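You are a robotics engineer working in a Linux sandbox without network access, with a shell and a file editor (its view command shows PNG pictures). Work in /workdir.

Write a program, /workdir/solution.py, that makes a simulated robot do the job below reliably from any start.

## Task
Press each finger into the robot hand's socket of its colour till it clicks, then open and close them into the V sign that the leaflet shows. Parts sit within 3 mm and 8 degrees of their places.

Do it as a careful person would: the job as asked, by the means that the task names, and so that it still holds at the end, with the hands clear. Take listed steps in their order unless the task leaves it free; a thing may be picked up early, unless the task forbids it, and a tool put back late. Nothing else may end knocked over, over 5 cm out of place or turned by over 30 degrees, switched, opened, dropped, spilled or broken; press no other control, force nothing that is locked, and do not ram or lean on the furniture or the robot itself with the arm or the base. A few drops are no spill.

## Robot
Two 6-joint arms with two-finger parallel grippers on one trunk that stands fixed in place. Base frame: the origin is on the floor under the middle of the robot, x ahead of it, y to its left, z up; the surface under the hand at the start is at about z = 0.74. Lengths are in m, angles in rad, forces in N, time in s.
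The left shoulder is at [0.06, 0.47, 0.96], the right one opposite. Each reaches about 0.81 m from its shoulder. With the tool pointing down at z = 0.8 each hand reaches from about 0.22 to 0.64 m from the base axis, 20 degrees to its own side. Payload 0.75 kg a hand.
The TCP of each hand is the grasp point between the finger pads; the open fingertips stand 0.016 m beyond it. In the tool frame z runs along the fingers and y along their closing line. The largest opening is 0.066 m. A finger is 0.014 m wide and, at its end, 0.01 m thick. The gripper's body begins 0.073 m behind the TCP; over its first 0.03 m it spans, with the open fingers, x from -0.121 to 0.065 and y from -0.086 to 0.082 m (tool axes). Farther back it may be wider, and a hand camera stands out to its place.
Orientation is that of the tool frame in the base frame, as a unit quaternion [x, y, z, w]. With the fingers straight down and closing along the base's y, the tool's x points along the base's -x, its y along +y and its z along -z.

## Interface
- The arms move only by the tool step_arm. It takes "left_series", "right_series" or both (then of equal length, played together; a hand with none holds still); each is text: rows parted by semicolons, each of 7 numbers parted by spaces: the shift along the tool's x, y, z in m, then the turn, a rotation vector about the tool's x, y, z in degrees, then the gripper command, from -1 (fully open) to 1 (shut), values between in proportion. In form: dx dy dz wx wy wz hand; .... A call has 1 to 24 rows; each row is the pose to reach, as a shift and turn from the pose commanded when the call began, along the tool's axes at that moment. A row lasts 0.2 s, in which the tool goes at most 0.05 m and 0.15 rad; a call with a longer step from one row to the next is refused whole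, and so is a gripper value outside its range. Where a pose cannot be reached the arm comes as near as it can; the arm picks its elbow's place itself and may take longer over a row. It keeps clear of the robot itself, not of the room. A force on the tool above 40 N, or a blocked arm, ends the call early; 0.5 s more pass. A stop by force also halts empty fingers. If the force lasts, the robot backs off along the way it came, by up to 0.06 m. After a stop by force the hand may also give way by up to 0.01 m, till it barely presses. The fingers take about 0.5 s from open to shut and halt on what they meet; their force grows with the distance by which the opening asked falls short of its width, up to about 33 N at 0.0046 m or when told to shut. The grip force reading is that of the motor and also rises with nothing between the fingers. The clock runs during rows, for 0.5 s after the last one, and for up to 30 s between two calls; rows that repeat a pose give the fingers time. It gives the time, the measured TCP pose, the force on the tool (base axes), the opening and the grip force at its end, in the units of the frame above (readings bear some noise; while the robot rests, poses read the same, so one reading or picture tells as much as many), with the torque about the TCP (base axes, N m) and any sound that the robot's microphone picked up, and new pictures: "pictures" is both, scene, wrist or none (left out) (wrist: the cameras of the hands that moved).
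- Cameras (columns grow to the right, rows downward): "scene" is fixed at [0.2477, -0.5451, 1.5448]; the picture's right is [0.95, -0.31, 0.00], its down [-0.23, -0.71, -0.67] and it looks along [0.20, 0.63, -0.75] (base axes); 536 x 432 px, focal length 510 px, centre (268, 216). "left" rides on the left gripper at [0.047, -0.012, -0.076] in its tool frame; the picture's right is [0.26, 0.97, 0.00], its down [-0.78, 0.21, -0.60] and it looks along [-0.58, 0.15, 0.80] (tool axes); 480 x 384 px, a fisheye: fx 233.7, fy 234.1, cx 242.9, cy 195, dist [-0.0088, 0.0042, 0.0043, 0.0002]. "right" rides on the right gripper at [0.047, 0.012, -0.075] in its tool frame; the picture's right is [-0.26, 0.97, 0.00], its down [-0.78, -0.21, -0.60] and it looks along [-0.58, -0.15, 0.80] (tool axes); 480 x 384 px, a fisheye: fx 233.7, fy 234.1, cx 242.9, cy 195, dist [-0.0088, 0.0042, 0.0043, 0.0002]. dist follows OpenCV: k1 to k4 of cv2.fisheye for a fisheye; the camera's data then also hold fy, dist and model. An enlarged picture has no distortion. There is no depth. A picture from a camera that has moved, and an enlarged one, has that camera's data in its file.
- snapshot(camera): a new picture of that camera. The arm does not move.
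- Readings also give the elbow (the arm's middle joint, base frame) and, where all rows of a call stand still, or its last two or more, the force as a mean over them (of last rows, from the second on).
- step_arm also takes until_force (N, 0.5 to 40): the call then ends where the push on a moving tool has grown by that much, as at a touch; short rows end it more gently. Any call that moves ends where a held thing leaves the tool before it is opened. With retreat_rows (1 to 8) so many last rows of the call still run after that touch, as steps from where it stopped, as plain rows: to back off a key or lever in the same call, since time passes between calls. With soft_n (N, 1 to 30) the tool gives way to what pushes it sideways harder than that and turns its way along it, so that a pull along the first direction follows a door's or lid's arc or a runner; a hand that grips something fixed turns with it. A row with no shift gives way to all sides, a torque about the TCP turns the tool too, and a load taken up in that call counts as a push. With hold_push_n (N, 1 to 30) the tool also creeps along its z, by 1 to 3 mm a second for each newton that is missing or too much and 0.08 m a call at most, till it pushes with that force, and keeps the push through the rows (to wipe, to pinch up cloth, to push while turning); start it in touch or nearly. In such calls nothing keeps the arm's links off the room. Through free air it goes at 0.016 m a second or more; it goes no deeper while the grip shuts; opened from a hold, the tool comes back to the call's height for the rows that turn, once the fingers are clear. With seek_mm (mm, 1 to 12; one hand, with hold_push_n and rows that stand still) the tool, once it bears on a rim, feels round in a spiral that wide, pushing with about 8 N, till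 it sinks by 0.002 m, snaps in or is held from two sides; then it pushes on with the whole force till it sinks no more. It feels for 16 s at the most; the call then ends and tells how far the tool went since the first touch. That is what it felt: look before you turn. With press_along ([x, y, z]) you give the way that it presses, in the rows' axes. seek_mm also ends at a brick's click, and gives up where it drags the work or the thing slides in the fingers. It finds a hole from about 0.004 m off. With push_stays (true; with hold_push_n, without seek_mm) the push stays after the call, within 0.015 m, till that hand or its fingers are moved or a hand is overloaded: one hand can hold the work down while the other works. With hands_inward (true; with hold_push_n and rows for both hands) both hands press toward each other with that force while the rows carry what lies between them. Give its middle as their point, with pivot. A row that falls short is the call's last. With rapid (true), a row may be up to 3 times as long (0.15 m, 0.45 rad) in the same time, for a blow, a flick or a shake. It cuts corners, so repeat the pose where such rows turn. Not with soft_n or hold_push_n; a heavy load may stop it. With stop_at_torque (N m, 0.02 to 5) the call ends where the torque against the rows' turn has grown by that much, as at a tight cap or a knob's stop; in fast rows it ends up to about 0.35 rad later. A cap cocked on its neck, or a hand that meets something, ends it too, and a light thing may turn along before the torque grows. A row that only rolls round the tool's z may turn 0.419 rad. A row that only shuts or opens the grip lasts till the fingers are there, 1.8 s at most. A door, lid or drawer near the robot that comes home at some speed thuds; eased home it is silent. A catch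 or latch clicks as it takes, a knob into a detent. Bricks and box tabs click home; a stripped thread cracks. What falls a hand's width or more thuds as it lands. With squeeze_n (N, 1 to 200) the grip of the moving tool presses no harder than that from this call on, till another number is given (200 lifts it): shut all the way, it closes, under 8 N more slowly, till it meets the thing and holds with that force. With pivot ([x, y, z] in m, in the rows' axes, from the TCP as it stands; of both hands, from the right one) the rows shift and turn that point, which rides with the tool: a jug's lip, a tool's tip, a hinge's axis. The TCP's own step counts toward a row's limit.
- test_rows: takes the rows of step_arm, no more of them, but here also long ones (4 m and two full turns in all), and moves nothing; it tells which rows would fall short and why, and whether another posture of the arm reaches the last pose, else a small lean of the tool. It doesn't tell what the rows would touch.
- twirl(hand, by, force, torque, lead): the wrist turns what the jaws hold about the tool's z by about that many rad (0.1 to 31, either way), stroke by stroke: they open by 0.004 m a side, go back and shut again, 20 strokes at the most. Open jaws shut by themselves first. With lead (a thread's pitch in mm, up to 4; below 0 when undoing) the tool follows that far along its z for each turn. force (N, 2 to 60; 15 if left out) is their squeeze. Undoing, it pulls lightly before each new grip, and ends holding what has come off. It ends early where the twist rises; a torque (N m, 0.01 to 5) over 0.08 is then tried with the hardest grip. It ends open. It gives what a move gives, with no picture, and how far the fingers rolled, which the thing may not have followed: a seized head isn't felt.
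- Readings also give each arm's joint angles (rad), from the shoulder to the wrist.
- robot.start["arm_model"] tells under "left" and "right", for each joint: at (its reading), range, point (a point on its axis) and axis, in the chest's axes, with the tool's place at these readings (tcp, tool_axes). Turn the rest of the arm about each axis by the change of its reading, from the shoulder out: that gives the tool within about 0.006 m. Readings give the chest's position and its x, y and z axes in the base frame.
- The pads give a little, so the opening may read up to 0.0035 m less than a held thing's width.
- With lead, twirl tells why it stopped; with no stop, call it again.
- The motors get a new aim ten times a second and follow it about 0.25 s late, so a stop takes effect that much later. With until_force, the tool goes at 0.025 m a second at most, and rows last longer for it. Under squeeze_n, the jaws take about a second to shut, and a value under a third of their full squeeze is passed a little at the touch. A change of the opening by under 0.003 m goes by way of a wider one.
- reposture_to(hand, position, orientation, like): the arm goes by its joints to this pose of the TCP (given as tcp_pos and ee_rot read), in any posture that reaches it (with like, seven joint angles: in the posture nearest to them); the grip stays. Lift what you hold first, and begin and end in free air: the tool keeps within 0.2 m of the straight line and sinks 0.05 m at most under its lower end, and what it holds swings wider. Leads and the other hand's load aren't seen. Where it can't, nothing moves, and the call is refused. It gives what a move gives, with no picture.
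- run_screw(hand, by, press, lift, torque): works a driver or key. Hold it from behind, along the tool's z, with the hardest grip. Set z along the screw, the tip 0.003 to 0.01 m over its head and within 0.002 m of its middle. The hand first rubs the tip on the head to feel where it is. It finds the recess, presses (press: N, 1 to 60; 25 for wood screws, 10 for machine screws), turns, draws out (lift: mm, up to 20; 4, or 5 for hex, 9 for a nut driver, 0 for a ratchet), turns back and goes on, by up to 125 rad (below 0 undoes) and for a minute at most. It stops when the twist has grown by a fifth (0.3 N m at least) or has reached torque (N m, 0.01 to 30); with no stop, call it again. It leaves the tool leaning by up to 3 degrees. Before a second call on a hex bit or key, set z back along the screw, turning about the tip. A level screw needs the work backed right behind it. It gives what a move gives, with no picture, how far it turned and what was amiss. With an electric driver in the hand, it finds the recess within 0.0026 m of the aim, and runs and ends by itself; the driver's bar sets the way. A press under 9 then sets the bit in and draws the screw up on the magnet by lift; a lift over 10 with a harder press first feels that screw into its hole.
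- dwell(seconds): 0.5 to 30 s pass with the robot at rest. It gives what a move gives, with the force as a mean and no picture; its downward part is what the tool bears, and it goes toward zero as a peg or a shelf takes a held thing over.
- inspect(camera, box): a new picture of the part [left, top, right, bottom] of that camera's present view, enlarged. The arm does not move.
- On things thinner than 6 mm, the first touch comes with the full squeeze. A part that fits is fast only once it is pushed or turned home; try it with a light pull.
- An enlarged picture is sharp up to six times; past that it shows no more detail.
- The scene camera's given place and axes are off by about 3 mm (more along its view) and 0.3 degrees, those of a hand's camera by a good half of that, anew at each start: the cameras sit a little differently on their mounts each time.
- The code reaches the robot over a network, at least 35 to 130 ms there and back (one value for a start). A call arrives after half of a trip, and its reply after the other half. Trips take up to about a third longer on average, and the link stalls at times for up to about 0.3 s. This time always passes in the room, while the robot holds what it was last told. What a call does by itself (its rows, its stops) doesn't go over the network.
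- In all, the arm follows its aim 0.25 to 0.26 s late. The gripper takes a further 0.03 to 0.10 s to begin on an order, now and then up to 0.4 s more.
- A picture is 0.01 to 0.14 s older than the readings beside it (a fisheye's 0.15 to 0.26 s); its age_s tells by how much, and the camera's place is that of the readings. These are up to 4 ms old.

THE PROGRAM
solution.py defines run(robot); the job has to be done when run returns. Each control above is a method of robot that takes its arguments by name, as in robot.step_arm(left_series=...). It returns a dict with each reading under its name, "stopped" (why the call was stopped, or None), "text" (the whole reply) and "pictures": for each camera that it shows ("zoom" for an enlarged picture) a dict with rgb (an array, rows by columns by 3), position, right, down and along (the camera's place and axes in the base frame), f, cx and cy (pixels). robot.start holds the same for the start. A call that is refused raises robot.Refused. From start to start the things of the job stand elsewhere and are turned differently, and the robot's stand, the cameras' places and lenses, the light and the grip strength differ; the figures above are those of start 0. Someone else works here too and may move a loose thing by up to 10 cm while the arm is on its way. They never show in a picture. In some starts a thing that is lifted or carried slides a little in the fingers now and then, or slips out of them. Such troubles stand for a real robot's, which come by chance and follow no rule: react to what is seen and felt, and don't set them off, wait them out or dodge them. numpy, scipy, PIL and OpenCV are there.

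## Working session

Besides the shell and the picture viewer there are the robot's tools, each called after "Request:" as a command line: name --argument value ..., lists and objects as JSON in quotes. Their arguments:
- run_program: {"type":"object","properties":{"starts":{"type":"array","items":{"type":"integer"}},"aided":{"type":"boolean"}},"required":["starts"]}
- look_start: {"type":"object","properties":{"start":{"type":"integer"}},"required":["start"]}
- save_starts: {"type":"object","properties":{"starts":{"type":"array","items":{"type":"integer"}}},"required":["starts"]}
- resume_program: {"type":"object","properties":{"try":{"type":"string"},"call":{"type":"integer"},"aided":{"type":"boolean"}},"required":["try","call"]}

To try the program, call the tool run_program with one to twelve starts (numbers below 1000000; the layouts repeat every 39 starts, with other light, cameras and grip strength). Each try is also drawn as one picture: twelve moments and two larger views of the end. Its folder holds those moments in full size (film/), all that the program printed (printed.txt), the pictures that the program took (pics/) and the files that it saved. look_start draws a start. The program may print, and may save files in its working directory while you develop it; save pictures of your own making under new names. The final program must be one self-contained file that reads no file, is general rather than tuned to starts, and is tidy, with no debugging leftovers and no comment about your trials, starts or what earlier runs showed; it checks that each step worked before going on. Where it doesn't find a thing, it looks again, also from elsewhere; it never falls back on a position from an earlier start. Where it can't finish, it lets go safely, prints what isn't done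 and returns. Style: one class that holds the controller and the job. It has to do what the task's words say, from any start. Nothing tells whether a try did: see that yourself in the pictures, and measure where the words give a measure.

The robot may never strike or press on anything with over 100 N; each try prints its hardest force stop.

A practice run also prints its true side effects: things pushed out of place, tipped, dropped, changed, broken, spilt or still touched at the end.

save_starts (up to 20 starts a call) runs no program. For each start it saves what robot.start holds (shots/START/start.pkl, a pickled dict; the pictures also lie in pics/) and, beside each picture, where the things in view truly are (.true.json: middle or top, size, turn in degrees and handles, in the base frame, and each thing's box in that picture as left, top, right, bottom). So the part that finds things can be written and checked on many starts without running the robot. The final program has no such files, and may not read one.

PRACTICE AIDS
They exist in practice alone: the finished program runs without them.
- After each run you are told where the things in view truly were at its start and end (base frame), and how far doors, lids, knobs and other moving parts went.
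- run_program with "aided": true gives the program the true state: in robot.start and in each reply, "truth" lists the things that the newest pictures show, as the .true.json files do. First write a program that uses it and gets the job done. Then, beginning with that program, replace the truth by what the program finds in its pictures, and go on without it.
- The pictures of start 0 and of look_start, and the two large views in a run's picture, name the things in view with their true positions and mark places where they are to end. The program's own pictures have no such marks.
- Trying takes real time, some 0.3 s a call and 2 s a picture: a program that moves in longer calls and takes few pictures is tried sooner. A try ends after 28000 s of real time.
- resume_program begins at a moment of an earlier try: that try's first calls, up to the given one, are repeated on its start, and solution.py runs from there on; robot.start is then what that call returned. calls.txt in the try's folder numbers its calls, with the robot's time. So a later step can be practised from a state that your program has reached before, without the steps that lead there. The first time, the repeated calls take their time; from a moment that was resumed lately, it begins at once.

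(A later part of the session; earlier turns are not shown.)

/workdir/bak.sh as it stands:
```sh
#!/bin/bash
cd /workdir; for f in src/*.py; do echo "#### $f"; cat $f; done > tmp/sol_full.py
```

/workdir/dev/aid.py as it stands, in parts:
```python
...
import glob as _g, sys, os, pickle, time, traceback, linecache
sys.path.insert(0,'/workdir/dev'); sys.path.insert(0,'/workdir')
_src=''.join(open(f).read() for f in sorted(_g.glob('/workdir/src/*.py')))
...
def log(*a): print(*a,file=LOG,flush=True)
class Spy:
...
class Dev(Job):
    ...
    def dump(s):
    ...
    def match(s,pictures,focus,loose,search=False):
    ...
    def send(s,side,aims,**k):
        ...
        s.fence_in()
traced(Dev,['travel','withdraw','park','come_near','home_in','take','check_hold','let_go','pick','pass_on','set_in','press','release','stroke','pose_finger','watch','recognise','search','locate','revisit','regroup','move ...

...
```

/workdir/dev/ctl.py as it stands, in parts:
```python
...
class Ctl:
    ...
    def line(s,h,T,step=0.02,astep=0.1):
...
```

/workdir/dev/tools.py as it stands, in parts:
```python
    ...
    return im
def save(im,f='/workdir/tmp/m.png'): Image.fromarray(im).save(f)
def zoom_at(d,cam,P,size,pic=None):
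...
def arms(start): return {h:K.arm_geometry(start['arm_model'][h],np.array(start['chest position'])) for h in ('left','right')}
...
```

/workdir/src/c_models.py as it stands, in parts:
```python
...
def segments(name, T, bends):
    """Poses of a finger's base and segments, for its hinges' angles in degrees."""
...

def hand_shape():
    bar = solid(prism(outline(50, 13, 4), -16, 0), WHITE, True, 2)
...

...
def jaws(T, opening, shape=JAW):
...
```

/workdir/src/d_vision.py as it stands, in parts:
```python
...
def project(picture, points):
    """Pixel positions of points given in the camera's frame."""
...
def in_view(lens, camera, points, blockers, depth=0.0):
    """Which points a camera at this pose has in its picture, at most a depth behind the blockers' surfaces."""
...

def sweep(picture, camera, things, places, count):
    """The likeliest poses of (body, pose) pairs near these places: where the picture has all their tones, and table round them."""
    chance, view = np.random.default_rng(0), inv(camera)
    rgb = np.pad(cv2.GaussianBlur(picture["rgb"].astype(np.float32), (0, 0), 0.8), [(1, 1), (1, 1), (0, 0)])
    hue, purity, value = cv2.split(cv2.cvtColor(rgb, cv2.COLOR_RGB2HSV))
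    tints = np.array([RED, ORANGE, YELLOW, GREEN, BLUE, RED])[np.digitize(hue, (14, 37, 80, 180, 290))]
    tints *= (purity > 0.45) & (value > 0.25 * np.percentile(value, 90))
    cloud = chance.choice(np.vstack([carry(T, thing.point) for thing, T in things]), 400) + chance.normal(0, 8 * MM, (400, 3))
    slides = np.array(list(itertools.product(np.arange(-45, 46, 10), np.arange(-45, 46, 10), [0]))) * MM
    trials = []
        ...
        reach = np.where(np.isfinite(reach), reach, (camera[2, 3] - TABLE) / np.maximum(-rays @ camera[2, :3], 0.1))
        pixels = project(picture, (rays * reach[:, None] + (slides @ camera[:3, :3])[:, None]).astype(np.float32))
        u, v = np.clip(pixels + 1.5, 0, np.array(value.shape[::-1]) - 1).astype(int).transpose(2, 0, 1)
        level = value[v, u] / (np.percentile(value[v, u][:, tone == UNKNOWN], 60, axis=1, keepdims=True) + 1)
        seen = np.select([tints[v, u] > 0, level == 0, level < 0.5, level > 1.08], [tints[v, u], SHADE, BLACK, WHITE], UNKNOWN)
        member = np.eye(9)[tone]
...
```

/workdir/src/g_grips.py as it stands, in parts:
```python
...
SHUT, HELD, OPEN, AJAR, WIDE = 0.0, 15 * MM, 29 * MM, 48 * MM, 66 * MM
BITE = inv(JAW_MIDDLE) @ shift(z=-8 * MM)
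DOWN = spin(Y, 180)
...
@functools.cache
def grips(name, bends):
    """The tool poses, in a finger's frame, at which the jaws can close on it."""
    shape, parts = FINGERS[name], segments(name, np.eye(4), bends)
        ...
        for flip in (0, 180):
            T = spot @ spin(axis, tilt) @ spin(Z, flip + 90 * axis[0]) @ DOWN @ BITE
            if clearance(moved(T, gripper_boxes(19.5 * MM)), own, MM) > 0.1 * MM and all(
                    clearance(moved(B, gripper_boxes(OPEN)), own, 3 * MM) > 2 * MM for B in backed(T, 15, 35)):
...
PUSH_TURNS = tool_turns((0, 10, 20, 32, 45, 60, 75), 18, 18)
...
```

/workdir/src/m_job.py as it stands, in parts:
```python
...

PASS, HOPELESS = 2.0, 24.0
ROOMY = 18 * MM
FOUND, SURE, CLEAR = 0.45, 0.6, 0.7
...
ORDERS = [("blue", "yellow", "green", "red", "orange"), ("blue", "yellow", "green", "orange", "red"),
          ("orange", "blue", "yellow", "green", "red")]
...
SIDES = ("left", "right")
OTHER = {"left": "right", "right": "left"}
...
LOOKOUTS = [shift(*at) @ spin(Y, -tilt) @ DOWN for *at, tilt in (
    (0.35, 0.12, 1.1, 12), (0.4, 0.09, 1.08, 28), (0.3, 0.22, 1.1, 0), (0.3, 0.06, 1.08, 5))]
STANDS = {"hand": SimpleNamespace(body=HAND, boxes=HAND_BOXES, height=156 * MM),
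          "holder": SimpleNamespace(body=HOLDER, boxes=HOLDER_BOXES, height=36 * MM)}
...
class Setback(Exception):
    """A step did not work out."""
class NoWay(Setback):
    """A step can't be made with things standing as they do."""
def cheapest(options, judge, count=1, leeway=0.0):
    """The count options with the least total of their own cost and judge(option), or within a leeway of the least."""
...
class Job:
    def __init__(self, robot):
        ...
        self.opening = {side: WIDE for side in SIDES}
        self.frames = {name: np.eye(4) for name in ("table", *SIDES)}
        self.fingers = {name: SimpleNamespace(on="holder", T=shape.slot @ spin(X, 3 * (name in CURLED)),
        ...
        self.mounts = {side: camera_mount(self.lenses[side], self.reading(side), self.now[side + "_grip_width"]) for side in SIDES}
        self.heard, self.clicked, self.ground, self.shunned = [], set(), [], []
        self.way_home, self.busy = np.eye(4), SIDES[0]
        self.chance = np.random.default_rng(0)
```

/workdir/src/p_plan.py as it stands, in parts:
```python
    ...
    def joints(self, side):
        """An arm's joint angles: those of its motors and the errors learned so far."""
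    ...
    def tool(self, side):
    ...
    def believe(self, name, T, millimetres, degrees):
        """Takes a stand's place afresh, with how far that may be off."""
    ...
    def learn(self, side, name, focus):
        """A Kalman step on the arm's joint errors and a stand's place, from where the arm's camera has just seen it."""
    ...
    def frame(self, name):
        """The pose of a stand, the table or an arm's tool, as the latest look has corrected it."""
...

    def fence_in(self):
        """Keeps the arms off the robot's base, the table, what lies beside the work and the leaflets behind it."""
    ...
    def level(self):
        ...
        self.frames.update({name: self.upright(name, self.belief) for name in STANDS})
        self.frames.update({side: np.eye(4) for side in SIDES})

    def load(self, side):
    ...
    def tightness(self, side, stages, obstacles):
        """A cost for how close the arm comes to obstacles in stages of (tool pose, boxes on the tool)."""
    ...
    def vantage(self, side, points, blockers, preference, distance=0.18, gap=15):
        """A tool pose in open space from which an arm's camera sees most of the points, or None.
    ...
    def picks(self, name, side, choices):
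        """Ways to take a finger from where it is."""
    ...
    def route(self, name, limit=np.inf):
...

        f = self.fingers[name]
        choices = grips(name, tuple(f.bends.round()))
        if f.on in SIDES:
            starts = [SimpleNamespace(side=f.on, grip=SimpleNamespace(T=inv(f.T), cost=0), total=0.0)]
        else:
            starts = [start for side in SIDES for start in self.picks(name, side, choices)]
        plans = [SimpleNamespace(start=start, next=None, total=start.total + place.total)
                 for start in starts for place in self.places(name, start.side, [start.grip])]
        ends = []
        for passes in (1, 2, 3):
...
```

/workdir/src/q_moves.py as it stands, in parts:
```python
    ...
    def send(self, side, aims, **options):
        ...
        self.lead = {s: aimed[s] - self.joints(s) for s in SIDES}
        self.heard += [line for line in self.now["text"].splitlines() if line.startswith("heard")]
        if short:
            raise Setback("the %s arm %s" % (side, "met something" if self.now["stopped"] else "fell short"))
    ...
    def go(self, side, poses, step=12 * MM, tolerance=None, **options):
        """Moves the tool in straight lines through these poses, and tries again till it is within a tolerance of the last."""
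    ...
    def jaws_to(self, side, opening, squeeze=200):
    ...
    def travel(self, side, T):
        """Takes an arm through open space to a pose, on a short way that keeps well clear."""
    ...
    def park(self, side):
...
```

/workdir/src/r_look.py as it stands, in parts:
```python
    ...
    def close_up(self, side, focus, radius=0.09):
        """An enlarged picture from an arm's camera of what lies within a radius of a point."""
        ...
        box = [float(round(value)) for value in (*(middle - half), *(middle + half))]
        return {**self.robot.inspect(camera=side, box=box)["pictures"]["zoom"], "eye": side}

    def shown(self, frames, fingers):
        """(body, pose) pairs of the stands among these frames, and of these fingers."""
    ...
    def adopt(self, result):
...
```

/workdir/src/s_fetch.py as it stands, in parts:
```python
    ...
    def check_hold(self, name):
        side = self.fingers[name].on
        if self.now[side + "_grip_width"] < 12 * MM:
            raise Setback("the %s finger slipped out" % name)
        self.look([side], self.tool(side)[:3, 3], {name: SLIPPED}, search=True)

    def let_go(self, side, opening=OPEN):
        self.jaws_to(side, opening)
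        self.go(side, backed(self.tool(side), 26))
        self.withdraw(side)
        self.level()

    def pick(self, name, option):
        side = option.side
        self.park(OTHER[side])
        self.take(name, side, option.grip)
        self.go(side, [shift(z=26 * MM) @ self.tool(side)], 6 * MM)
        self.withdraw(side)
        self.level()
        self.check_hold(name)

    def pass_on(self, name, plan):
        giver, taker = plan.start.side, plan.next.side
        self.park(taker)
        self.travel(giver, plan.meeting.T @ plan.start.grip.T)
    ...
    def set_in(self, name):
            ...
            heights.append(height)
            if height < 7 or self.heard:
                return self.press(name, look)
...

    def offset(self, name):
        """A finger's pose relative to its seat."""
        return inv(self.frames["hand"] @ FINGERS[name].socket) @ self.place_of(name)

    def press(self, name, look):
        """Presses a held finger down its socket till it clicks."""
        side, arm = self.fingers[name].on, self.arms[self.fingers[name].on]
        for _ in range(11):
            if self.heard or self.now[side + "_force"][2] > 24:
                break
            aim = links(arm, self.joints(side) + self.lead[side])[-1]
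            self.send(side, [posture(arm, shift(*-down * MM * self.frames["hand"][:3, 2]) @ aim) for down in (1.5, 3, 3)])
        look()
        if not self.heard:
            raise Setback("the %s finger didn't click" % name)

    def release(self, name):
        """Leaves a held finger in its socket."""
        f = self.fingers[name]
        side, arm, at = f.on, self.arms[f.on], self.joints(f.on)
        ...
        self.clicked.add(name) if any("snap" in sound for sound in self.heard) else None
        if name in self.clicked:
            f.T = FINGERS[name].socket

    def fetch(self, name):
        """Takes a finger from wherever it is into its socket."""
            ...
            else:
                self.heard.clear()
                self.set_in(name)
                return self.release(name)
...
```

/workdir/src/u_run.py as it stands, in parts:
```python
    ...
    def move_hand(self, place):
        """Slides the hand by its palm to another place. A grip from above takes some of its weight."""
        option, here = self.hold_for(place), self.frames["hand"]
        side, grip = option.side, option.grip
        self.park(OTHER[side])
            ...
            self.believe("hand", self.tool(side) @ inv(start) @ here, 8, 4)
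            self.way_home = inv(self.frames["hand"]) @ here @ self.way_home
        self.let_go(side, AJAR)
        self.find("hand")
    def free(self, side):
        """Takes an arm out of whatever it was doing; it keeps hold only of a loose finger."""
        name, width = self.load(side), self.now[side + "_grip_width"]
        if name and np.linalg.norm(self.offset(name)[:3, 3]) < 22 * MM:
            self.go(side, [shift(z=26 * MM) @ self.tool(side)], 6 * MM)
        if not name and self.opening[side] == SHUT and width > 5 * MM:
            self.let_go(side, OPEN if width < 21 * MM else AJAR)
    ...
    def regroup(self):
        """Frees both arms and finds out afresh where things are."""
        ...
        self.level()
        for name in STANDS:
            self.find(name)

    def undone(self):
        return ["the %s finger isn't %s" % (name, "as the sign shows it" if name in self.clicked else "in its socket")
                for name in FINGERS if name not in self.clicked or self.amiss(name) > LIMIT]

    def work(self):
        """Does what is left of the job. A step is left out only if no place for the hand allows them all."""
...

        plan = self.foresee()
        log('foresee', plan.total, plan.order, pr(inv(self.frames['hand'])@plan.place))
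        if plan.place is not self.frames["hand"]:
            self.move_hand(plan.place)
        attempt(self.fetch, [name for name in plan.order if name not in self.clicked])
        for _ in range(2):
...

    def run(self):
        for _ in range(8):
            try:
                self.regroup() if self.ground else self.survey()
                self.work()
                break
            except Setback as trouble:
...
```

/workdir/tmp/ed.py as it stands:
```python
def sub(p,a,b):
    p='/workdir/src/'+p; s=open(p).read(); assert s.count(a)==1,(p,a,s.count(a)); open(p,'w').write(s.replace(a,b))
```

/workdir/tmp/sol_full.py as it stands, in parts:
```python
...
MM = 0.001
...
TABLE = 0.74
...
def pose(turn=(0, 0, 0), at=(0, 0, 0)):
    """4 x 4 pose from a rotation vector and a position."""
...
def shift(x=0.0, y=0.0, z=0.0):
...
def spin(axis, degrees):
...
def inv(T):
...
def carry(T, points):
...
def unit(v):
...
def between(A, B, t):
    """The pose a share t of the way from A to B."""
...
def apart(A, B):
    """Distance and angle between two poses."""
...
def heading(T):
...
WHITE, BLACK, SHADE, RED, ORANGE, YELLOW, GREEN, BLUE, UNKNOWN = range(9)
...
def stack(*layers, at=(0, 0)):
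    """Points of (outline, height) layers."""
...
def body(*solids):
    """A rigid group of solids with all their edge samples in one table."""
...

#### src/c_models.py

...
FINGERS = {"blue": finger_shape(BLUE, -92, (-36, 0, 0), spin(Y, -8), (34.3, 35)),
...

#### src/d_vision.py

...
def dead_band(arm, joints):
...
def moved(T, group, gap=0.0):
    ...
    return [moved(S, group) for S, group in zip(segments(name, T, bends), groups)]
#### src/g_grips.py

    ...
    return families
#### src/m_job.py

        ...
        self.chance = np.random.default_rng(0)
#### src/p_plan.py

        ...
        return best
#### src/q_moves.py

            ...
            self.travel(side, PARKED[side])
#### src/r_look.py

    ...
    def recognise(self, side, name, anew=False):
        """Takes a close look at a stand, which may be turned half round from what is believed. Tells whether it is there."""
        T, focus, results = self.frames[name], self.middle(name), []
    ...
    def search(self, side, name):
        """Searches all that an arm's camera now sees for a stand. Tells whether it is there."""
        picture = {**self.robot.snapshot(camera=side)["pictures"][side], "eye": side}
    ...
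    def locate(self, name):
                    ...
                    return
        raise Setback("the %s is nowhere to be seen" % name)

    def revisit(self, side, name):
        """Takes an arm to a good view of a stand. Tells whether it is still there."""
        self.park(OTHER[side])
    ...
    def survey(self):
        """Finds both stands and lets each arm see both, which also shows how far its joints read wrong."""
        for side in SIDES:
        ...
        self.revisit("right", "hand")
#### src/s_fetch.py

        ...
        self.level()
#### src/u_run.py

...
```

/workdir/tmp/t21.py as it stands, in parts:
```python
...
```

```bash
cd /workdir; export OMP_NUM_THREADS=1 OPENBLAS_NUM_THREADS=1; cp -r src tmp/src_1830
cat > src/p_plan2.py <<'E'

    def hold_for(self, start, end):
        """The best way to hold the hand's palm and slide it from one place to another, or None."""
        def stages(grip):
            return [(T, AJAR) for T in backed(self.frames["hand"] @ grip.T, 0, 40)]

        here, options = self.frames["hand"], {}
        way = np.array([between(start, end, t) for t in np.linspace(0, 1, 9)])
        for side in SIDES:
            choices = [grip for grip in palm_grips(all(f.on != "hand" for f in self.fingers.values()))
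                       if not self.load(side) and np.isfinite(self.effort(side, way @ grip.T))]
            for self.frames["hand"] in way[::4]:
                for option in self.rate(side, choices, stages, self.obstacles(near=["hand"])):
                    options.setdefault((side, id(option.grip)), []).append(option)
        self.frames["hand"] = here
        return min((max(found, key=lambda o: o.total) for found in options.values() if len(found) == 3),
                   key=lambda o: o.total, default=None)

    def slides(self, place):
        """Where the hand is let go on its way to a place, once for each grip that this takes, and a cost."""
        best = [], np.inf
        for count in (1, 2, 3):
            if count < best[1]:
                stops = [between(self.frames["hand"], place, k / count) for k in range(count + 1)]
                holds = [self.hold_for(*leg) for leg in zip(stops, stops[1:])]
                cost = sum(0.6 + hold.total / 3 if hold else np.inf for hold in holds)
                best = (stops[1:], cost) if cost < best[1] else best
        return best

    def other_places(self):
        """Places to which the hand has a free way, each with a cost. Those near to where it stands cost least."""
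        here, rack = self.frames["hand"], moved(self.frames["holder"], HOLDER_BOXES, 15)
        ways = [np.zeros(3)] + [36 * MM * unit(way * [1, 1, 0]) for way in (HANDY - here[:3, 3], (here - self.frames["holder"])[:3, 3])]
        places = [(1.5, shift(*way) @ here @ spin(Z, turn)) for way in ways for turn in (0, -24, 24) if turn or way.any()]
        places += [(2 + cost, shift(*HANDY + [x, y, 0]) @ spin(Z, turn)) for turn, cost in HANDY_TURNS.items()
                   for x in (-0.03, 0.03) for y in (-0.06, 0, 0.06, 0.12)]
        in_the_way = np.concatenate([self.room[:-1], rack, *(
            group for name, f in self.fingers.items() if f.on == "table" for group in finger_boxes(name, self.place_of(name), f.bends))])
        least = min(clearance(moved(here, HAND_BOXES), in_the_way), 0) - MM
        return sorted(((cost + np.dot(apart(here, T), (5, 0.3)) - 15 * (clearance(moved(T, HAND_BOXES), rack, 0.07) - 0.07), T)
                       for cost, T in places
                       if all(clearance(moved(between(here, T, t), HAND_BOXES), in_the_way) > least for t in np.linspace(0, 1, 9))),
                      key=lambda place: place[0])

    def rehearsal(self, order):
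        """What is left of the job with this order of fingers: (planner, usual cost, finger, all fingers' states before)."""
        fingers, steps = dict(self.fingers), []
        for name in order:
            if name not in self.clicked:
                steps.append((self.route, 6.5, name, fingers))
                fingers = {**fingers, name: SimpleNamespace(on="hand", T=FINGERS[name].socket, bends=fingers[name].bends)}
        for name in SIGN:
            while name in order and np.abs(fingers[name].bends - SIGN[name]).max() > LIMIT:
                steps.append((self.stroke_plan, 3, name, fingers))
                bends = strokes(name, fingers[name].bends)[0].goal
                fingers = {**fingers, name: SimpleNamespace(on="hand", T=FINGERS[name].socket, bends=bends)}
        return steps

    def foresee(self):
        """The moves of the hand and the order of the fingers with which the arms get through the job most easily."""
        def excess(steps, total, known):
            def key(step):
                return step[2], *((f.on, *f.bends) for f in step[3].values())

            for step in sorted(steps, key=lambda step: -stumbles.get(key(step), 0)):
                planner, usual, name, self.fingers = step
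                if key(step) not in known:
                    plan = planner(name, usual + best.total - cost)
                    known[key(step)] = max(plan.total - usual, 0) if plan else np.inf
                    stumbles[key(step)] = 0.7 * stumbles.get(key(step), 0) + min(known[key(step)], 3)
                total += known[key(step)]
                if total >= best.total:
                    break
            return total

        here, fingers, stumbles = self.frames["hand"], self.fingers, {}
        orders = [sorted((name for name in order if fingers[name].on != "nowhere"), key=lambda name: fingers[name].on not in SIDES)
                  for order in ORDERS]
        rehearsals, places = [self.rehearsal(order) for order in orders], [(0, here)] + self.other_places()
        for ceiling in EASY, HOPELESS:
            best = SimpleNamespace(total=ceiling, stops=[], order=orders[0])
            for cost, place in places:
                if cost + 2.5 > best.total:
                    break
                stops, trouble = self.slides(place) if cost else ([], 0)
                self.frames["hand"], cost, known = place, cost + trouble, {}
                for order, steps in zip(orders, rehearsals):
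                    total = excess(steps, cost, known) if cost + 1.5 < best.total else np.inf
                    if total < best.total:
                        best = SimpleNamespace(total=total, stops=stops, order=order)
                        log('   better %.1f cost %.1f slides %d'%(total,cost,len(stops)), place[:2,3].round(2), round(heading(place)), order[0],order[3], ' '.join('%s %.1f'%(k[0][:2],v) for k,v in known.items() if v>0.2))
                self.frames["hand"], self.fingers = here, fingers
            if best.total < ceiling:
                break
        return best
E
python - <<'E'
import sys; sys.path.insert(0,'tmp')
from ed import sub
sub('m_job.py','PASS, HOPELESS = 2.0, 24.0\n','PASS, EASY, HOPELESS = 2.0, 8.0, 24.0\nHANDY, HANDY_TURNS = np.array([0.43, 0.09, TABLE + 156 * MM]), {-90: 0, -60: 0.3, 180: 0.2, -30: 1}\n')
sub('m_job.py','self.frames = {name: np.eye(4) for name in ("table", *SIDES)}','self.frames = {"nowhere": shift(z=-10), **{name: np.eye(4) for name in ("table", *SIDES)}}')
sub('m_job.py','self.way_home, self.busy = np.eye(4), SIDES[0]\n        self.chance = np.random.default_rng(0)','self.busy, self.chance = SIDES[0], np.random.default_rng(0)')
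sub('u_run.py','''        option, here = self.hold_for(place), self.frames["hand"]
        side,''','''        here = self.frames["hand"]
        option = self.hold_for(here, place)
        if option is None:
            raise NoWay("no way to hold the hand")
        side,''')
sub('u_run.py','''            self.way_home = inv(self.frames["hand"]) @ here @ self.way_home\n''','')
sub('u_run.py','''        log('foresee', plan.total, plan.order, pr(inv(self.frames['hand'])@plan.place))
        if plan.place is not self.frames["hand"]:
            self.move_hand(plan.place)
''','''        log('foresee', plan.total, plan.order, [(T[:2,3].round(2), round(heading(T))) for T in plan.stops])
        for place in plan.stops:
            self.move_hand(place)
''')
E
./bak.sh
(timeout 570 python tmp/t21.py "[38,15,17,30,10,32,5,13]" > tmp/o1.txt 2>&1 &) ; timeout 570 python tmp/t21.py "[0,2,4,6,11,16,18,19,24,26]" > tmp/o2.txt 2>&1; cat tmp/o1.txt tmp/o2.txt
```

```text
start 38
   better 9.5 cost 9.0 slides 3 [0.46 0.03] -30 blue red ye 0.3 or 0.3
=> 38 total 9.5 105s mem 448
start 15
   better 7.5 cost 7.2 slides 2 [0.46 0.03] -60 blue red 
=> 15 total 7.5 161s mem 471
start 17
   better 5.1 cost 3.7 slides 1 [0.46 0.15] -90 blue red or 0.3 gr 1.0
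=> 17 total 5.1 130s mem 471
start 30
   better 6.2 cost 3.5 slides 1 [0.4  0.21] -90 blue red ye 1.6 gr 1.2
start 0
   better 7.0 cost 0.0 slides 0 [0.44 0.14] -3 blue red ye 0.2 or 3.9 or 2.4
   better 6.7 cost 2.8 slides 1 [0.43 0.11] -27 blue red or 1.6 or 0.4 ye 0.3 re 1.1 ye 0.3
   better 4.6 cost 3.4 slides 1 [0.46 0.15] -90 blue red or 0.3 gr 0.7
=> 0 total 4.6 277s mem 419
start 2
   better 2.1 cost 0.0 slides 0 [0.44 0.13] 101 blue red ye 0.7 ye 1.0 gr 0.2
=> 2 total 2.1 36s mem 451
start 4
   better 3.4 cost 0.0 slides 0 [ 0.31 -0.01] 90 blue red or 2.2 ye 1.1
=> 4 total 3.4 29s mem 451
start 6
   better 2.6 cost 0.0 slides 0 [0.34 0.1 ] 111 blue red re 0.3 or 2.0 or 0.3
=> 6 total 2.6 39s mem 496
start 11
   better 3.2 cost 0.0 slides 0 [0.3 0.2] 83 blue red or 3.2
=> 11 total 3.2 39s mem 531
start 16
   better 7.2 cost 0.0 slides 0 [0.47 0.18] 103 blue red or 1.5 ye 0.8 ye 3.5 gr 1.1 or 0.2
   better 6.0 cost 2.9 slides 1 [0.46 0.15] 127 blue red ye 0.6 gr 2.2 gr 0.3
   better 4.6 cost 3.8 slides 1 [0.4  0.21] 180 blue red or 0.9
=> 16 total 4.6 98s mem 531
start 18
   better 6.1 cost 2.7 slides 1 [ 0.33 -0.04] 90 blue red or 2.4 ye 0.8 or 0.3
```

```bash
cd /workdir; export OMP_NUM_THREADS=1 OPENBLAS_NUM_THREADS=1; pkill -f t21.py; python - <<'E'
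import sys; sys.path.insert(0,'tmp')
from ed import sub
sub('p_plan2.py','places = [(1.5, shift(*way)','places = [(2.5, shift(*way)')
sub('p_plan2.py','"""Places to which the hand has a free way, each with a cost. Those near to where it stands cost least."""','"""Places to which the hand has a free way, each with a cost: close by, or ahead of the robot and facing it."""')
E
./bak.sh; mkdir -p tmp/bg; (nohup python tmp/t21.py "[18,30,10,32,5,13,19,24,26,1,3,7,8,9,12,14,20,21,22,23,25,27,28,29,31,33,34,35,36,37]" > tmp/o1.txt 2>&1 &); sleep 5; cat tmp/o1.txt; ls runs/027_start63 | grep -v -E '^(ov|lk|st)' ; head -c 1500 runs/027_start63/calls.txt; tail -5 runs/027_start63/printed.txt
```

```text
start 18
calls.txt
film
film.png
follows.pkl
pics
printed.txt
sends.pkl
solution.py
trace.txt
1 2.8 s step_arm
2 3.7 s step_arm
3 3.8 s snapshot
4 13.7 s inspect
5 15.5 s snapshot
6 29.8 s inspect
7 38.9 s step_arm
8 40.6 s step_arm
9 46.3 s step_arm
10 48.7 s step_arm
11 48.8 s inspect
12 58.0 s step_arm
13 62.8 s step_arm
14 65.4 s step_arm
15 71.0 s step_arm
16 75.0 s step_arm
17 75.1 s inspect
18 109.9 s step_arm
19 113.7 s step_arm
20 114.9 s step_arm
21 120.6 s step_arm
22 123.6 s step_arm
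23 123.7 s inspect
24 125.8 s step_arm
25 125.8 s inspect
26 127.0 s step_arm
27 127.1 s inspect
28 128.8 s step_arm
29 128.9 s inspect
30 131.3 s step_arm
31 132.2 s step_arm
32 133.2 s step_arm
33 134.2 s step_arm
34 134.3 s inspect
35 135.7 s step_arm
36 136.9 s step_arm
37 138.1 s step_arm
38 139.2 s step_arm
39 140.2 s step_arm
40 143.2 s step_arm
41 144.4 s step_arm
42 145.6 s step_arm
43 146.8 s step_arm
44 147.5 s step_arm
45 149.2 s step_arm
46 150.8 s step_arm
47 151.8 s step_arm
48 157.4 s step_arm
49 158.6 s step_arm
50 158.7 s inspect
51 166.4 s step_arm
52 169.0 s step_arm
53 174.7 s step_arm
54 178.7 s step_arm
55 178.8 s inspect
56 213.6 s step_arm
57 217.6 s step_arm
58 218.7 s step_arm
59 224.5 s step_arm
60 229.3 s step_arm
61 231.8 s step_arm
62 231.9 s inspect
63 234.2 s step_arm
64 234.3 s inspect
65 235.9 s step_arm
66 236.0 s inspect
67 237.4 s inspect
68 239.2 s step_arm
69 240.2 s step_arm
70 240.3 s inspect
71 242.9 s step_arm
72 243.9 s step_arm
73 244.9 s step_arm
74 245.0 s inspect
75 247.3 s step_arm
76 249.1 s step_arm
77 250.2 s step_arm
78 250Setback: the left arm met something
The hand shows the V sign.
```

View /workdir/start0/pics/000_scene.png

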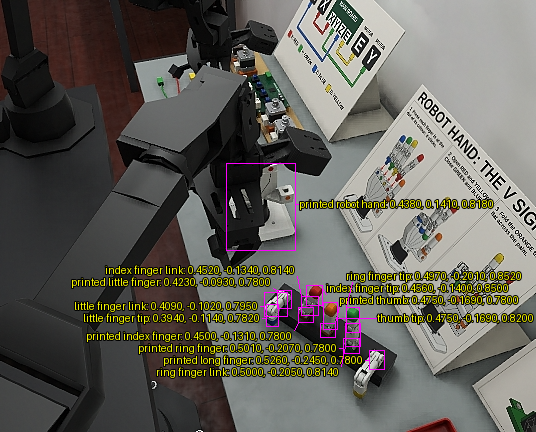

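```bash
cd /workdir; grep -h -i "heard" runs/*/trace.txt | sed -E 's/.*(inspect|snapshot|rows).*(heard.*)/\1 \2/' | cut -c1-110 | sort | uniq -c | sort -rn | head; grep -h -E "#[0-9]+ (inspect|snapshot)" runs/027*/trace.txt | cut -c1-200 | sed -E 's/#[0-9]+//' | sort | uniq -c | sort -rn | head -5; cat tmp/o1.txt
```

```text
     65 rows heard: snap
      1 rows heard: thud
      1 rows heard: pop
     17    snapshot taken
start 18
   better 7.1 cost 3.7 slides 1 [ 0.33 -0.04] 90 blue red or 2.4 ye 0.8 or 0.3
```

```bash
cd /workdir; export OMP_NUM_THREADS=1 OPENBLAS_NUM_THREADS=1; python - <<'E'
import sys; sys.path.insert(0,'tmp')
from ed import sub
# vision
sub('d_vision.py','''def sweep(picture, camera, things, places, count):
    """The likeliest poses of (body, pose) pairs near these places: where the picture has all their tones, and table round them."""
    chance, view = np.random.default_rng(0), inv(camera)
    rgb = np.pad(cv2.GaussianBlur(picture["rgb"].astype(np.float32), (0, 0), 0.8), [(1, 1), (1, 1), (0, 0)])
    hue, purity, value = cv2.split(cv2.cvtColor(rgb, cv2.COLOR_RGB2HSV))
    tints = np.array([RED, ORANGE, YELLOW, GREEN, BLUE, RED])[np.digitize(hue, (14, 37, 80, 180, 290))]
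    tints *= (purity > 0.45) & (value > 0.25 * np.percentile(value, 90))
    cloud''','''def sampler(picture):
    """A function that gives the picture's tint and brightness at points in its camera's frame; both are 0 outside it."""
    def sample(points):
        pixels = np.clip(project(picture, points.astype(np.float32)) + 1.5, 0, np.array(value.shape[::-1]) - 1).astype(int)
        return tints[pixels[..., 1], pixels[..., 0]], value[pixels[..., 1], pixels[..., 0]]

    rgb = np.pad(cv2.GaussianBlur(picture["rgb"].astype(np.float32), (0, 0), 0.8), [(1, 1), (1, 1), (0, 0)])
    hue, purity, value = cv2.split(cv2.cvtColor(rgb, cv2.COLOR_RGB2HSV))
    tints = np.array([RED, ORANGE, YELLOW, GREEN, BLUE, RED])[np.digitize(hue, (14, 37, 80, 180, 290))]
    tints *= (purity > 0.45) & (value > 0.25 * np.percentile(value, 90))
    return sample


def patches(picture, camera, tone):
    """The middles of the small patches of a tone that a picture shows, taken to lie just over the table."""
    grid = np.stack(np.broadcast_arrays(*np.ogrid[0.15:0.75:2 * MM, -0.55:0.55:2 * MM], TABLE + 9 * MM), 2)
    tinted = sampler(picture)(carry(inv(camera), grid))[0] == tone
    _, _, stats, middles = cv2.connectedComponentsWithStats(tinted.astype(np.uint8))
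    return [grid[int(i), int(j)] for (j, i), area in zip(middles, stats[:, cv2.CC_STAT_AREA]) if 12 < area < 400]


def sweep(picture, camera, things, places, count, step):
    """The likeliest poses of (body, pose) pairs near these places: where the picture has all their tones, and table round them."""
    chance, view, sample = np.random.default_rng(0), inv(camera), sampler(picture)
    cloud''')
sub('d_vision.py','''    slides = np.array(list(itertools.product(np.arange(-45, 46, 10), np.arange(-45, 46, 10), [0]))) * MM''','''    slides = step * np.array(list(itertools.product(np.arange(-4.5, 5), np.arange(-4.5, 5), [0])))''')
sub('d_vision.py','''        pixels = project(picture, (rays * reach[:, None] + (slides @ camera[:3, :3])[:, None]).astype(np.float32))
        u, v = np.clip(pixels + 1.5, 0, np.array(value.shape[::-1]) - 1).astype(int).transpose(2, 0, 1)
        level = value[v, u] / (np.percentile(value[v, u][:, tone == UNKNOWN], 60, axis=1, keepdims=True) + 1)
        seen = np.select([tints[v, u] > 0, level == 0, level < 0.5, level > 1.08], [tints[v, u], SHADE, BLACK, WHITE], UNKNOWN)''','''        tint, value = sample(rays * reach[:, None] + (slides @ camera[:3, :3])[:, None])
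        level = value / (np.percentile(value[:, tone == UNKNOWN], 60, axis=1, keepdims=True) + 1)
        seen = np.select([tint > 0, level == 0, level < 0.5, level > 1.08], [tint, SHADE, BLACK, WHITE], UNKNOWN)''')
# models
sub('c_models.py','''def hand_shape():''','''def finger_points(name, T, bends):
    return np.vstack([carry(S, part.point) for part, S in zip(FINGERS[name].bodies, segments(name, T, bends))])


def resting(name, bends):
    """The poses in which a finger can lie on a level surface, with one of its coloured ends over the origin."""
    points, faces = finger_points(name, np.eye(4), bends), []
    ends = np.array([np.zeros(3), carry(segments(name, np.eye(4), bends)[-1], Z * (FINGERS[name].lengths[-1] - 8 * MM))])
    for face in sorted(ConvexHull(points).equations, key=lambda face: -face @ [*points.mean(0), 1]):
        if len(faces) < 4 and all(face[:3] @ other[:3] < 0.7 for other in faces):
            faces.append(face)
    turns = [pose(Rotation.align_vectors([-Z], [face[:3]])[0].as_rotvec()) for face in faces]
    return [shift(-x, -y, -face[3]) @ turn for face, turn in zip(faces, turns) for x, y, _ in carry(turn, ends)]


def hand_shape():''')
# grips
sub('g_grips.py','''def grips(name, bends):
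    """The tool poses, in a finger's frame, at which the jaws can close on it."""''','''def grips(name, bends, short=0):
    """The tool poses, in a finger's frame, at which the jaws can close on it, short mm less deeply than is usual."""''')
sub('g_grips.py','''spin(Z, flip + 90 * axis[0]) @ DOWN @ BITE
''','''spin(Z, flip + 90 * axis[0]) @ DOWN @ BITE @ shift(z=-short * MM)
''')
sub('p_plan.py','''            starts = [start for side in SIDES for start in self.picks(name, side, choices)]''','''            firsts = grips(name, tuple(f.bends.round()), 4) if f.on == "table" else choices
            starts = [start for side in SIDES for start in self.picks(name, side, firsts)]''')
# job state
sub('m_job.py','self.heard, self.clicked, self.ground, self.shunned = [], set(), [], []','self.clicked, self.ground, self.shunned = set(), [], []')
sub('m_job.py','''        self.frames.update({side: np.eye(4) for side in SIDES})
''','''        self.frames.update({name: np.eye(4) for name in ("table", *SIDES)})
''')
sub('m_job.py','''    def fence_in(self):''','''    def offset(self, name):
        """A finger's pose relative to its seat."""
        return inv(self.frames["hand"] @ FINGERS[name].socket) @ self.place_of(name)

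    def assign(self, name, on, T):
        """Notes what now bears a finger, and its pose there."""
        self.fingers[name] = SimpleNamespace(on=on, T=T, bends=self.fingers[name].bends)

    def notice(self, reply):
        """Takes in what a reply tells of the held fingers: a click into a socket, or empty jaws."""
        for name in filter(None, map(self.load, SIDES)):
            if "heard: snap" in reply["text"] and np.linalg.norm(self.offset(name)[:3, 3]) < 20 * MM:
                self.clicked.add(name)
            if self.now[self.fingers[name].on + "_grip_width"] < 10 * MM and name not in self.clicked:
                self.assign(name, "nowhere", self.place_of(name))
                raise Setback("the %s finger slipped out" % name)
        return reply

    def fence_in(self):''')
sub('q_moves.py','''        self.heard += [line for line in self.now["text"].splitlines() if line.startswith("heard")]
''','''        self.notice(self.now)
''')
sub('r_look.py','''        return {**self.robot.inspect(camera=side, box=box)["pictures"]["zoom"], "eye": side}
''','''        return {**self.notice(self.robot.inspect(camera=side, box=box))["pictures"]["zoom"], "eye": side}

    def overview(self, side):
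        """All that an arm's camera now sees, and that camera's pose."""
        return {**self.robot.snapshot(camera=side)["pictures"][side], "eye": side}, self.frame(side) @ self.mounts[side]
''')
# fetch
sub('s_fetch.py','''        f = self.fingers[name]
        f.on, f.T = side, inv(self.tool(side)) @ self.place_of(name)
''','''        self.assign(name, side, inv(self.tool(side)) @ self.place_of(name))
''')
sub('s_fetch.py','''        if self.now[side + "_grip_width"] < 12 * MM:
            raise Setback("the %s finger slipped out" % name)
''','')
sub('s_fetch.py','if height < 7 or self.heard:','if height < 7 or name in self.clicked:')
sub('s_fetch.py','''    def offset(self, name):
        """A finger's pose relative to its seat."""
        return inv(self.frames["hand"] @ FINGERS[name].socket) @ self.place_of(name)

''','')
sub('s_fetch.py','if self.heard or self.now','if name in self.clicked or self.now')
sub('s_fetch.py','''        if not self.heard:
''','''        if name not in self.clicked:
''')
sub('s_fetch.py','''        f = self.fingers[name]
        side, arm, at = f.on, self.arms[f.on], self.joints(f.on)
        self.send(side, [at + np.mean(dead_band(arm, at), 0)] * 2)
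        f.on, f.T = "hand", inv(self.frames["hand"]) @ self.place_of(name)
        self.let_go(side)
        self.clicked.add(name) if any("snap" in sound for sound in self.heard) else None
        if name in self.clicked:
            f.T = FINGERS[name].socket
''','''        side = self.fingers[name].on
        self.send(side, [self.joints(side) + np.mean(dead_band(self.arms[side], self.joints(side)), 0)] * 2)
        self.assign(name, "hand", FINGERS[name].socket)
        self.let_go(side)

    def put_down(self, name):
        """Lays a held finger as flat as it can on a free part of the table."""
        side, options = self.fingers[name].on, []
        carried, middle = self.carried(side), finger_points(name, self.fingers[name].T, self.fingers[name].bends).mean(0)
        for turn in PUSH_TURNS[::3]:
            group = moved(turn, carried)
            depth = np.max((np.abs(group[:, 2, :3]) * group[:, 3, :3]).sum(1) + group[:, 3, 3] - group[:, 2, 3])
            poses = np.array([shift(x, y, TABLE + depth + 3 * MM) @ turn for x in (0.27, 0.33, 0.4, 0.47) for y in np.arange(-0.3, 0.31, 0.06)])
            costs = self.effort(side, np.stack([poses, shift(z=0.07) @ poses], 1)) + (carry(turn, middle)[2] + depth) / (5 * MM)
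            options += [SimpleNamespace(T=T, cost=cost) for T, cost in zip(poses, costs)]
        obstacles = self.obstacles(gap=15)
        for best in cheapest(options, lambda o: self.tightness(side, [(shift(z=up) @ o.T, carried) for up in (0, 0.07)], obstacles)):
            self.park(OTHER[side])
            self.travel(side, shift(z=0.07) @ best.T)
            self.go(side, [best.T], 6 * MM)
            self.assign(name, "table", self.place_of(name))
            self.let_go(side)
''')
sub('s_fetch.py','''                self.heard.clear()
''','')
E
cat > src/r_survey.py <<'E'

    # ------------------------------------------------------------ finding things

    def middle(self, name):
        return carry(self.frames[name], -Z * STANDS[name].height / 2)

    def recognise(self, side, name, anew=False):
        """Takes a close look at a stand, which may be turned half round from what is believed. Tells whether it is there."""
        T, focus, results = self.frames[name], self.middle(name), []
        picture = self.close_up(side, focus, 0.135)
        for turn in (0, 180):
            self.frames[name] = T @ spin(Z, turn)
            results.append(self.match([picture], focus, {name: (4, 12)}, True))
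        best = max(results, key=lambda result: result.score)
        if best.share > SURE:
            if anew or best is results[1]:
                self.believe(name, best.frames[name], 40, 10)
            self.adopt(best)
            self.learn(side, name, focus)
        self.level()
        return best.share > SURE

    def spot_stand(self, side, name):
        """Searches all that an arm's camera now sees for a stand. Tells whether it is there."""
        (picture, camera), height = self.overview(side), STANDS[name].height
        things = self.shown({name: np.eye(4)}, {finger: f for finger, f in self.fingers.items() if f.on == name})
        spots = np.array(list(itertools.product(np.arange(0.25, 0.7, 0.1), np.arange(-0.4, 0.41, 0.1), [TABLE + height])))
        places = [shift(*spot) @ spin(Z, turn) for spot in spots[in_view(picture, camera, spots - Z * height / 2, [])]
                  for turn in range(0, 360, 15)]
        for self.frames[name] in sweep(picture, camera, things, places, 25, 10 * MM):
            result = self.match([picture], self.middle(name), {name: (4, 10)}, True)
            self.frames[name] = result.frames[name]
            if result.share > 0.5 and result.score > 10 and self.recognise(side, name, anew=True):
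                return True
        self.level()
        return False

    def spot_finger(self, side, name):
        """Searches all that an arm's camera now sees for a finger that lies on the table. Tells whether it is there."""
        lost, (picture, camera) = self.fingers[name], self.overview(side)
        things, rests = list(zip(FINGERS[name].bodies, segments(name, np.eye(4), lost.bends))), resting(name, lost.bends)
        for patch in sorted(patches(picture, camera, FINGERS[name].tone), key=lambda patch: np.linalg.norm(patch - lost.T[:3, 3]))[:4]:
            picture, results = self.close_up(side, patch, 0.13), []
            places = [shift(*patch[:2], TABLE) @ spin(Z, turn) @ rest for rest in rests for turn in range(0, 360, 8)]
            for T in sweep(picture, camera, things, places, 6, 2 * MM):
                self.assign(name, "table", T)
                results.append(self.match([picture], patch, {name: (5, 3, 10)}, True))
            best = max(results, key=lambda result: result.score)
            if best.share > SURE and best.score > 10:
                self.adopt(best)
                f = self.fingers[name]
                f.T = shift(z=max(TABLE - finger_points(name, f.T, f.bends)[:, 2].min(), 0)) @ f.T
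                return True
        self.fingers[name] = lost
        return False

    def search(self, name, spot, last_seen):
        """Tries spot from where the nearer arm is, then from one lookout after another. Tells which arm succeeded, or None."""
        sides = SIDES if last_seen[1, 3] > 0 else SIDES[::-1]
        if spot(sides[0], name):
            return sides[0]
        for side in sides:
            mirror = np.diag([1, 1 if side == "left" else -1, 1, 1])
            self.park(OTHER[side])
            for lookout in LOOKOUTS:
                self.travel(side, mirror @ lookout @ mirror)
                if spot(side, name):
                    return side
        return None

    def locate(self, name):
        side = self.search(name, self.spot_stand, self.frames[name])
        if side is None:
            raise Setback("the %s is nowhere to be seen" % name)
        return side

    def revisit(self, side, name):
        """Takes an arm to a good view of a stand. Tells whether it is still there."""
        self.park(OTHER[side])
        points = carry(self.frames[name], STANDS[name].body.point[::40])
        T = self.vantage(side, points, [], lambda rays: 3 * np.abs(rays[:, 2] + 0.75), 0.28, 45)
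        if T is not None:
            self.travel(side, T)
        return T is not None and self.recognise(side, name)

    def find(self, name):
        """Makes sure of a stand's place, and searches for it if it has gone. Tells which arm is left looking at it."""
        side = SIDES[int(self.frames[name][1, 3] < 0)]
        if not self.revisit(side, name):
            side = self.locate(name)
            self.fence_in()
        return side

    def take_stock(self, stand):
        """Finds a stand, and checks which of the loose fingers are on it."""
        side = self.find(stand)
        for name, f in self.fingers.items():
            if name not in self.clicked and f.on in (stand, "nowhere"):
                last_seen = self.place_of(name) if f.on == stand else f.T
                if f.on != stand:
                    self.assign(name, stand, FINGERS[name].socket if stand == "hand" else FINGERS[name].slot)
                focus = self.place_of(name)[:3, 3]
                result = self.match([self.close_up(side, focus, 0.135)], focus, {stand: (2, 5), name: (1.5, (0.5, 0.5, 2), 3)}, True)
                if result.shares[name] > (0.3 if f.on == stand else SURE):
                    self.adopt(result)
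                else:
                    self.assign(name, "nowhere", last_seen)
        self.level()

    def survey(self):
        """Finds both stands and lets each arm see both, which also shows how far its joints read wrong."""
        for side in SIDES:
            self.jaws_to(side, WIDE)
        for name in STANDS:
            self.locate(name)
        self.fence_in()
        self.revisit("left", "holder")
        self.revisit("right", "hand")
E
python - <<'E'
import sys; sys.path.insert(0,'/workdir/tmp')
from ed import sub
sub('u_run.py','''        if name and np.linalg.norm(self.offset(name)[:3, 3]) < 22 * MM:
''','''        if name in self.clicked:
            self.release(name)
        elif name and np.linalg.norm(self.offset(name)[:3, 3]) < 22 * MM:
''')
sub('u_run.py','''        if not name and self.opening[side] == SHUT''','''        elif not name and self.opening[side] == SHUT''')
sub('u_run.py','''        for name in STANDS:
            self.find(name)
''','''        for name in STANDS:
            self.take_stock(name)
        for name, f in self.fingers.items():
            if f.on == "table":
                self.assign(name, "nowhere", f.T)
            if self.fingers[name].on == "nowhere":
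                self.search(name, self.spot_finger, f.T)
''')
s=open('/workdir/src/u_run.py').read()
s=s[:s.index('    def run(self):')]+'''    def finish(self, side):
        self.free(side)
        if self.load(side):
            self.put_down(self.load(side))
        self.park(side)

    def tries(self, step, count):
        """Repeats a step till it goes through, so many times at most."""
        for _ in range(count):
            try:
                return step()
            except (Setback, self.robot.Refused, ValueError) as trouble:
                print("Setback:", trouble)
                log('SETBACK', traceback.format_exc(-3))
                self.shunned.append((self.busy, self.joints(self.busy)))

    def run(self):
        self.tries(self.work, 10)
        for side in sorted(SIDES, key=lambda side: side != self.busy):
            self.tries(functools.partial(self.finish, side), 3)
        print("Not done: " + "; ".join(self.undone()) if self.undone() else "The hand shows the V sign.")


def run(robot):
    Job(robot).run()
'''
s=s.replace('''        plan = self.foresee()
''','''        self.regroup() if self.ground else self.survey()
        plan = self.foresee()
''')
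open('/workdir/src/u_run.py','w').write(s)
E
sed -i "s/'recognise','search','locate'/'recognise','spot_stand','spot_finger','take_stock','put_down','locate'/" dev/aid.py
./bak.sh; cat tmp/o1.txt
```

```text
start 18
   better 7.1 cost 3.7 slides 1 [ 0.33 -0.04] 90 blue red or 2.4 ye 0.8 or 0.3
   better 6.1 cost 3.8 slides 1 [ 0.33 -0.04] 66 blue red or 2.2Traceback (most recent call last):
  File "<stdin>", line 71, in <module>
  File "/workdir/tmp/ed.py", line 2, in sub
    p='/workdir/src/'+p; s=open(p).read(); assert s.count(a)==1,(p,a,s.count(a)); open(p,'w').write(s.replace(a,b))
                                                  ^^^^^^^^^^^^^
AssertionError: ('/workdir/src/m_job.py', '        self.frames.update({side: np.eye(4) for side in SIDES})\n', 0)
```

```bash
cd /workdir; grep -n "def level\|def fence_in" src/*.py; python - <<'E'
import sys; sys.path.insert(0,'tmp')
from ed import sub
sub('p_plan.py','''        self.frames.update({side: np.eye(4) for side in SIDES})
''','''        self.frames.update({name: np.eye(4) for name in ("table", *SIDES)})
''')
sub('p_plan.py','''    def fence_in(self):''','''    def offset(self, name):
        """A finger's pose relative to its seat."""
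        return inv(self.frames["hand"] @ FINGERS[name].socket) @ self.place_of(name)

    def assign(self, name, on, T):
        """Notes what now bears a finger, and its pose there."""
        self.fingers[name] = SimpleNamespace(on=on, T=T, bends=self.fingers[name].bends)

    def notice(self, reply):
        """Takes in what a reply tells of the held fingers: a click into a socket, or empty jaws."""
        for name in filter(None, map(self.load, SIDES)):
            if "heard: snap" in reply["text"] and np.linalg.norm(self.offset(name)[:3, 3]) < 20 * MM:
                self.clicked.add(name)
            if self.now[self.fingers[name].on + "_grip_width"] < 10 * MM and name not in self.clicked:
                self.assign(name, "nowhere", self.place_of(name))
                raise Setback("the %s finger slipped out" % name)
        return reply

    def fence_in(self):''')
sub('q_moves.py','''        self.heard += [line for line in self.now["text"].splitlines() if line.startswith("heard")]
''','''        self.notice(self.now)
''')
sub('r_look.py','''        return {**self.robot.inspect(camera=side, box=box)["pictures"]["zoom"], "eye": side}
''','''        return {**self.notice(self.robot.inspect(camera=side, box=box))["pictures"]["zoom"], "eye": side}

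    def overview(self, side):
        """All that an arm's camera now sees, and that camera's pose."""
        return {**self.robot.snapshot(camera=side)["pictures"][side], "eye": side}, self.frame(side) @ self.mounts[side]
''')
# fetch
sub('s_fetch.py','''        f = self.fingers[name]
        f.on, f.T = side, inv(self.tool(side)) @ self.place_of(name)
''','''        self.assign(name, side, inv(self.tool(side)) @ self.place_of(name))
''')
sub('s_fetch.py','''        if self.now[side + "_grip_width"] < 12 * MM:
            raise Setback("the %s finger slipped out" % name)
''','')
sub('s_fetch.py','if height < 7 or self.heard:','if height < 7 or name in self.clicked:')
sub('s_fetch.py','''    def offset(self, name):
        """A finger's pose relative to its seat."""
        return inv(self.frames["hand"] @ FINGERS[name].socket) @ self.place_of(name)

''','')
sub('s_fetch.py','if self.heard or self.now','if name in self.clicked or self.now')
sub('s_fetch.py','''        if not self.heard:
''','''        if name not in self.clicked:
''')
sub('s_fetch.py','''        f = self.fingers[name]
        side, arm, at = f.on, self.arms[f.on], self.joints(f.on)
        self.send(side, [at + np.mean(dead_band(arm, at), 0)] * 2)
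        f.on, f.T = "hand", inv(self.frames["hand"]) @ self.place_of(name)
        self.let_go(side)
        self.clicked.add(name) if any("snap" in sound for sound in self.heard) else None
        if name in self.clicked:
            f.T = FINGERS[name].socket
''','''        side = self.fingers[name].on
        self.send(side, [self.joints(side) + np.mean(dead_band(self.arms[side], self.joints(side)), 0)] * 2)
        self.assign(name, "hand", FINGERS[name].socket)
        self.let_go(side)

    def put_down(self, name):
        """Lays a held finger as flat as it can on a free part of the table."""
        side, options = self.fingers[name].on, []
        carried, middle = self.carried(side), finger_points(name, self.fingers[name].T, self.fingers[name].bends).mean(0)
        for turn in PUSH_TURNS[::3]:
            group = moved(turn, carried)
            depth = np.max((np.abs(group[:, 2, :3]) * group[:, 3, :3]).sum(1) + group[:, 3, 3] - group[:, 2, 3])
            poses = np.array([shift(x, y, TABLE + depth + 3 * MM) @ turn for x in (0.27, 0.33, 0.4, 0.47) for y in np.arange(-0.3, 0.31, 0.06)])
            costs = self.effort(side, np.stack([poses, shift(z=0.07) @ poses], 1)) + (carry(turn, middle)[2] + depth) / (5 * MM)
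            options += [SimpleNamespace(T=T, cost=cost) for T, cost in zip(poses, costs)]
        obstacles = self.obstacles(gap=15)
        for best in cheapest(options, lambda o: self.tightness(side, [(shift(z=up) @ o.T, carried) for up in (0, 0.07)], obstacles)):
            self.park(OTHER[side])
            self.travel(side, shift(z=0.07) @ best.T)
            self.go(side, [best.T], 6 * MM)
            self.assign(name, "table", self.place_of(name))
            self.let_go(side)
''')
sub('s_fetch.py','''                self.heard.clear()
''','')
E
./bak.sh; grep -n "heard" src/*.py; cat tmp/o1.txt; ps aux | grep t21 | head -3
```

```text
src/p_plan.py:55:    def fence_in(self):
src/p_plan.py:67:    def level(self):
src/p_plan.py:66:            if "heard: snap" in reply["text"] and np.linalg.norm(self.offset(name)[:3, 3]) < 20 * MM:
start 18
   better 7.1 cost 3.7 slides 1 [ 0.33 -0.04] 90 blue red or 2.4 ye 0.8 or 0.3
   better 6.1 cost 3.8 slides 1 [ 0.33 -0.04] 66 blue red or 2.2
=> 18 total 6.1 154s mem 453
start 30
agent     2792  0.0  0.0   4320  2688 ?        S    18:37   0:00 grep t21
```

```bash
cd /workdir; rm -f tmp/cnt_*; cat > solution.py <<'E'
import sys; sys.path.insert(0,'/workdir/dev')
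from aid import *
def ticket():
    for k in range(99):
        try: os.close(os.open('/workdir/tmp/cnt_%d'%k,os.O_CREAT|os.O_EXCL)); return k
        except FileExistsError: pass
class Drop(Dev):
    def drop(s,side):
        log('DROP',side,s.place_of(s.load(side))[:3,3]); s.armed=False
        s.robot.step_arm(**{side+'_series':';'.join(['0 0 0 0 0 0 0']*3)})
    def pick(s,name,option):
        Dev.pick(s,name,option)
        if s.armed and s.when=='pick': s.drop(option.side)
    def travel(s,side,T):
        Dev.travel(s,side,T)
        if s.armed and s.when=='travel' and s.load(side): s.drop(side)
        if s.armed and s.when=='put' and s.load(side):
            s.armed=False; s.put_down(s.load(side)); raise Setback('put down')
    def foresee(s): return SimpleNamespace(total=0,stops=[],order=[s.which])
    def pose_finger(s,name): raise KeyError('done')
    def review(s): raise KeyError('done')
def run(robot):
    k=ticket()
    j=Drop(Spy(robot)); j.armed=True; j.which,j.when=[('blue','pick'),('green','travel'),('yellow','put'),('orange','pick')][k%4]
    log('test',j.which,j.when)
    try: j.tries(j.work,3)
    except Exception as e:
        log(traceback.format_exc()); print(repr(e))
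    j.dump()
E
pkill -f t21.py; cat tmp/o1.txt
```

```text
start 18
   better 7.1 cost 3.7 slides 1 [ 0.33 -0.04] 90 blue red or 2.4 ye 0.8 or 0.3
   better 6.1 cost 3.8 slides 1 [ 0.33 -0.04] 66 blue red or 2.2
=> 18 total 6.1 154s mem 453
start 30
```

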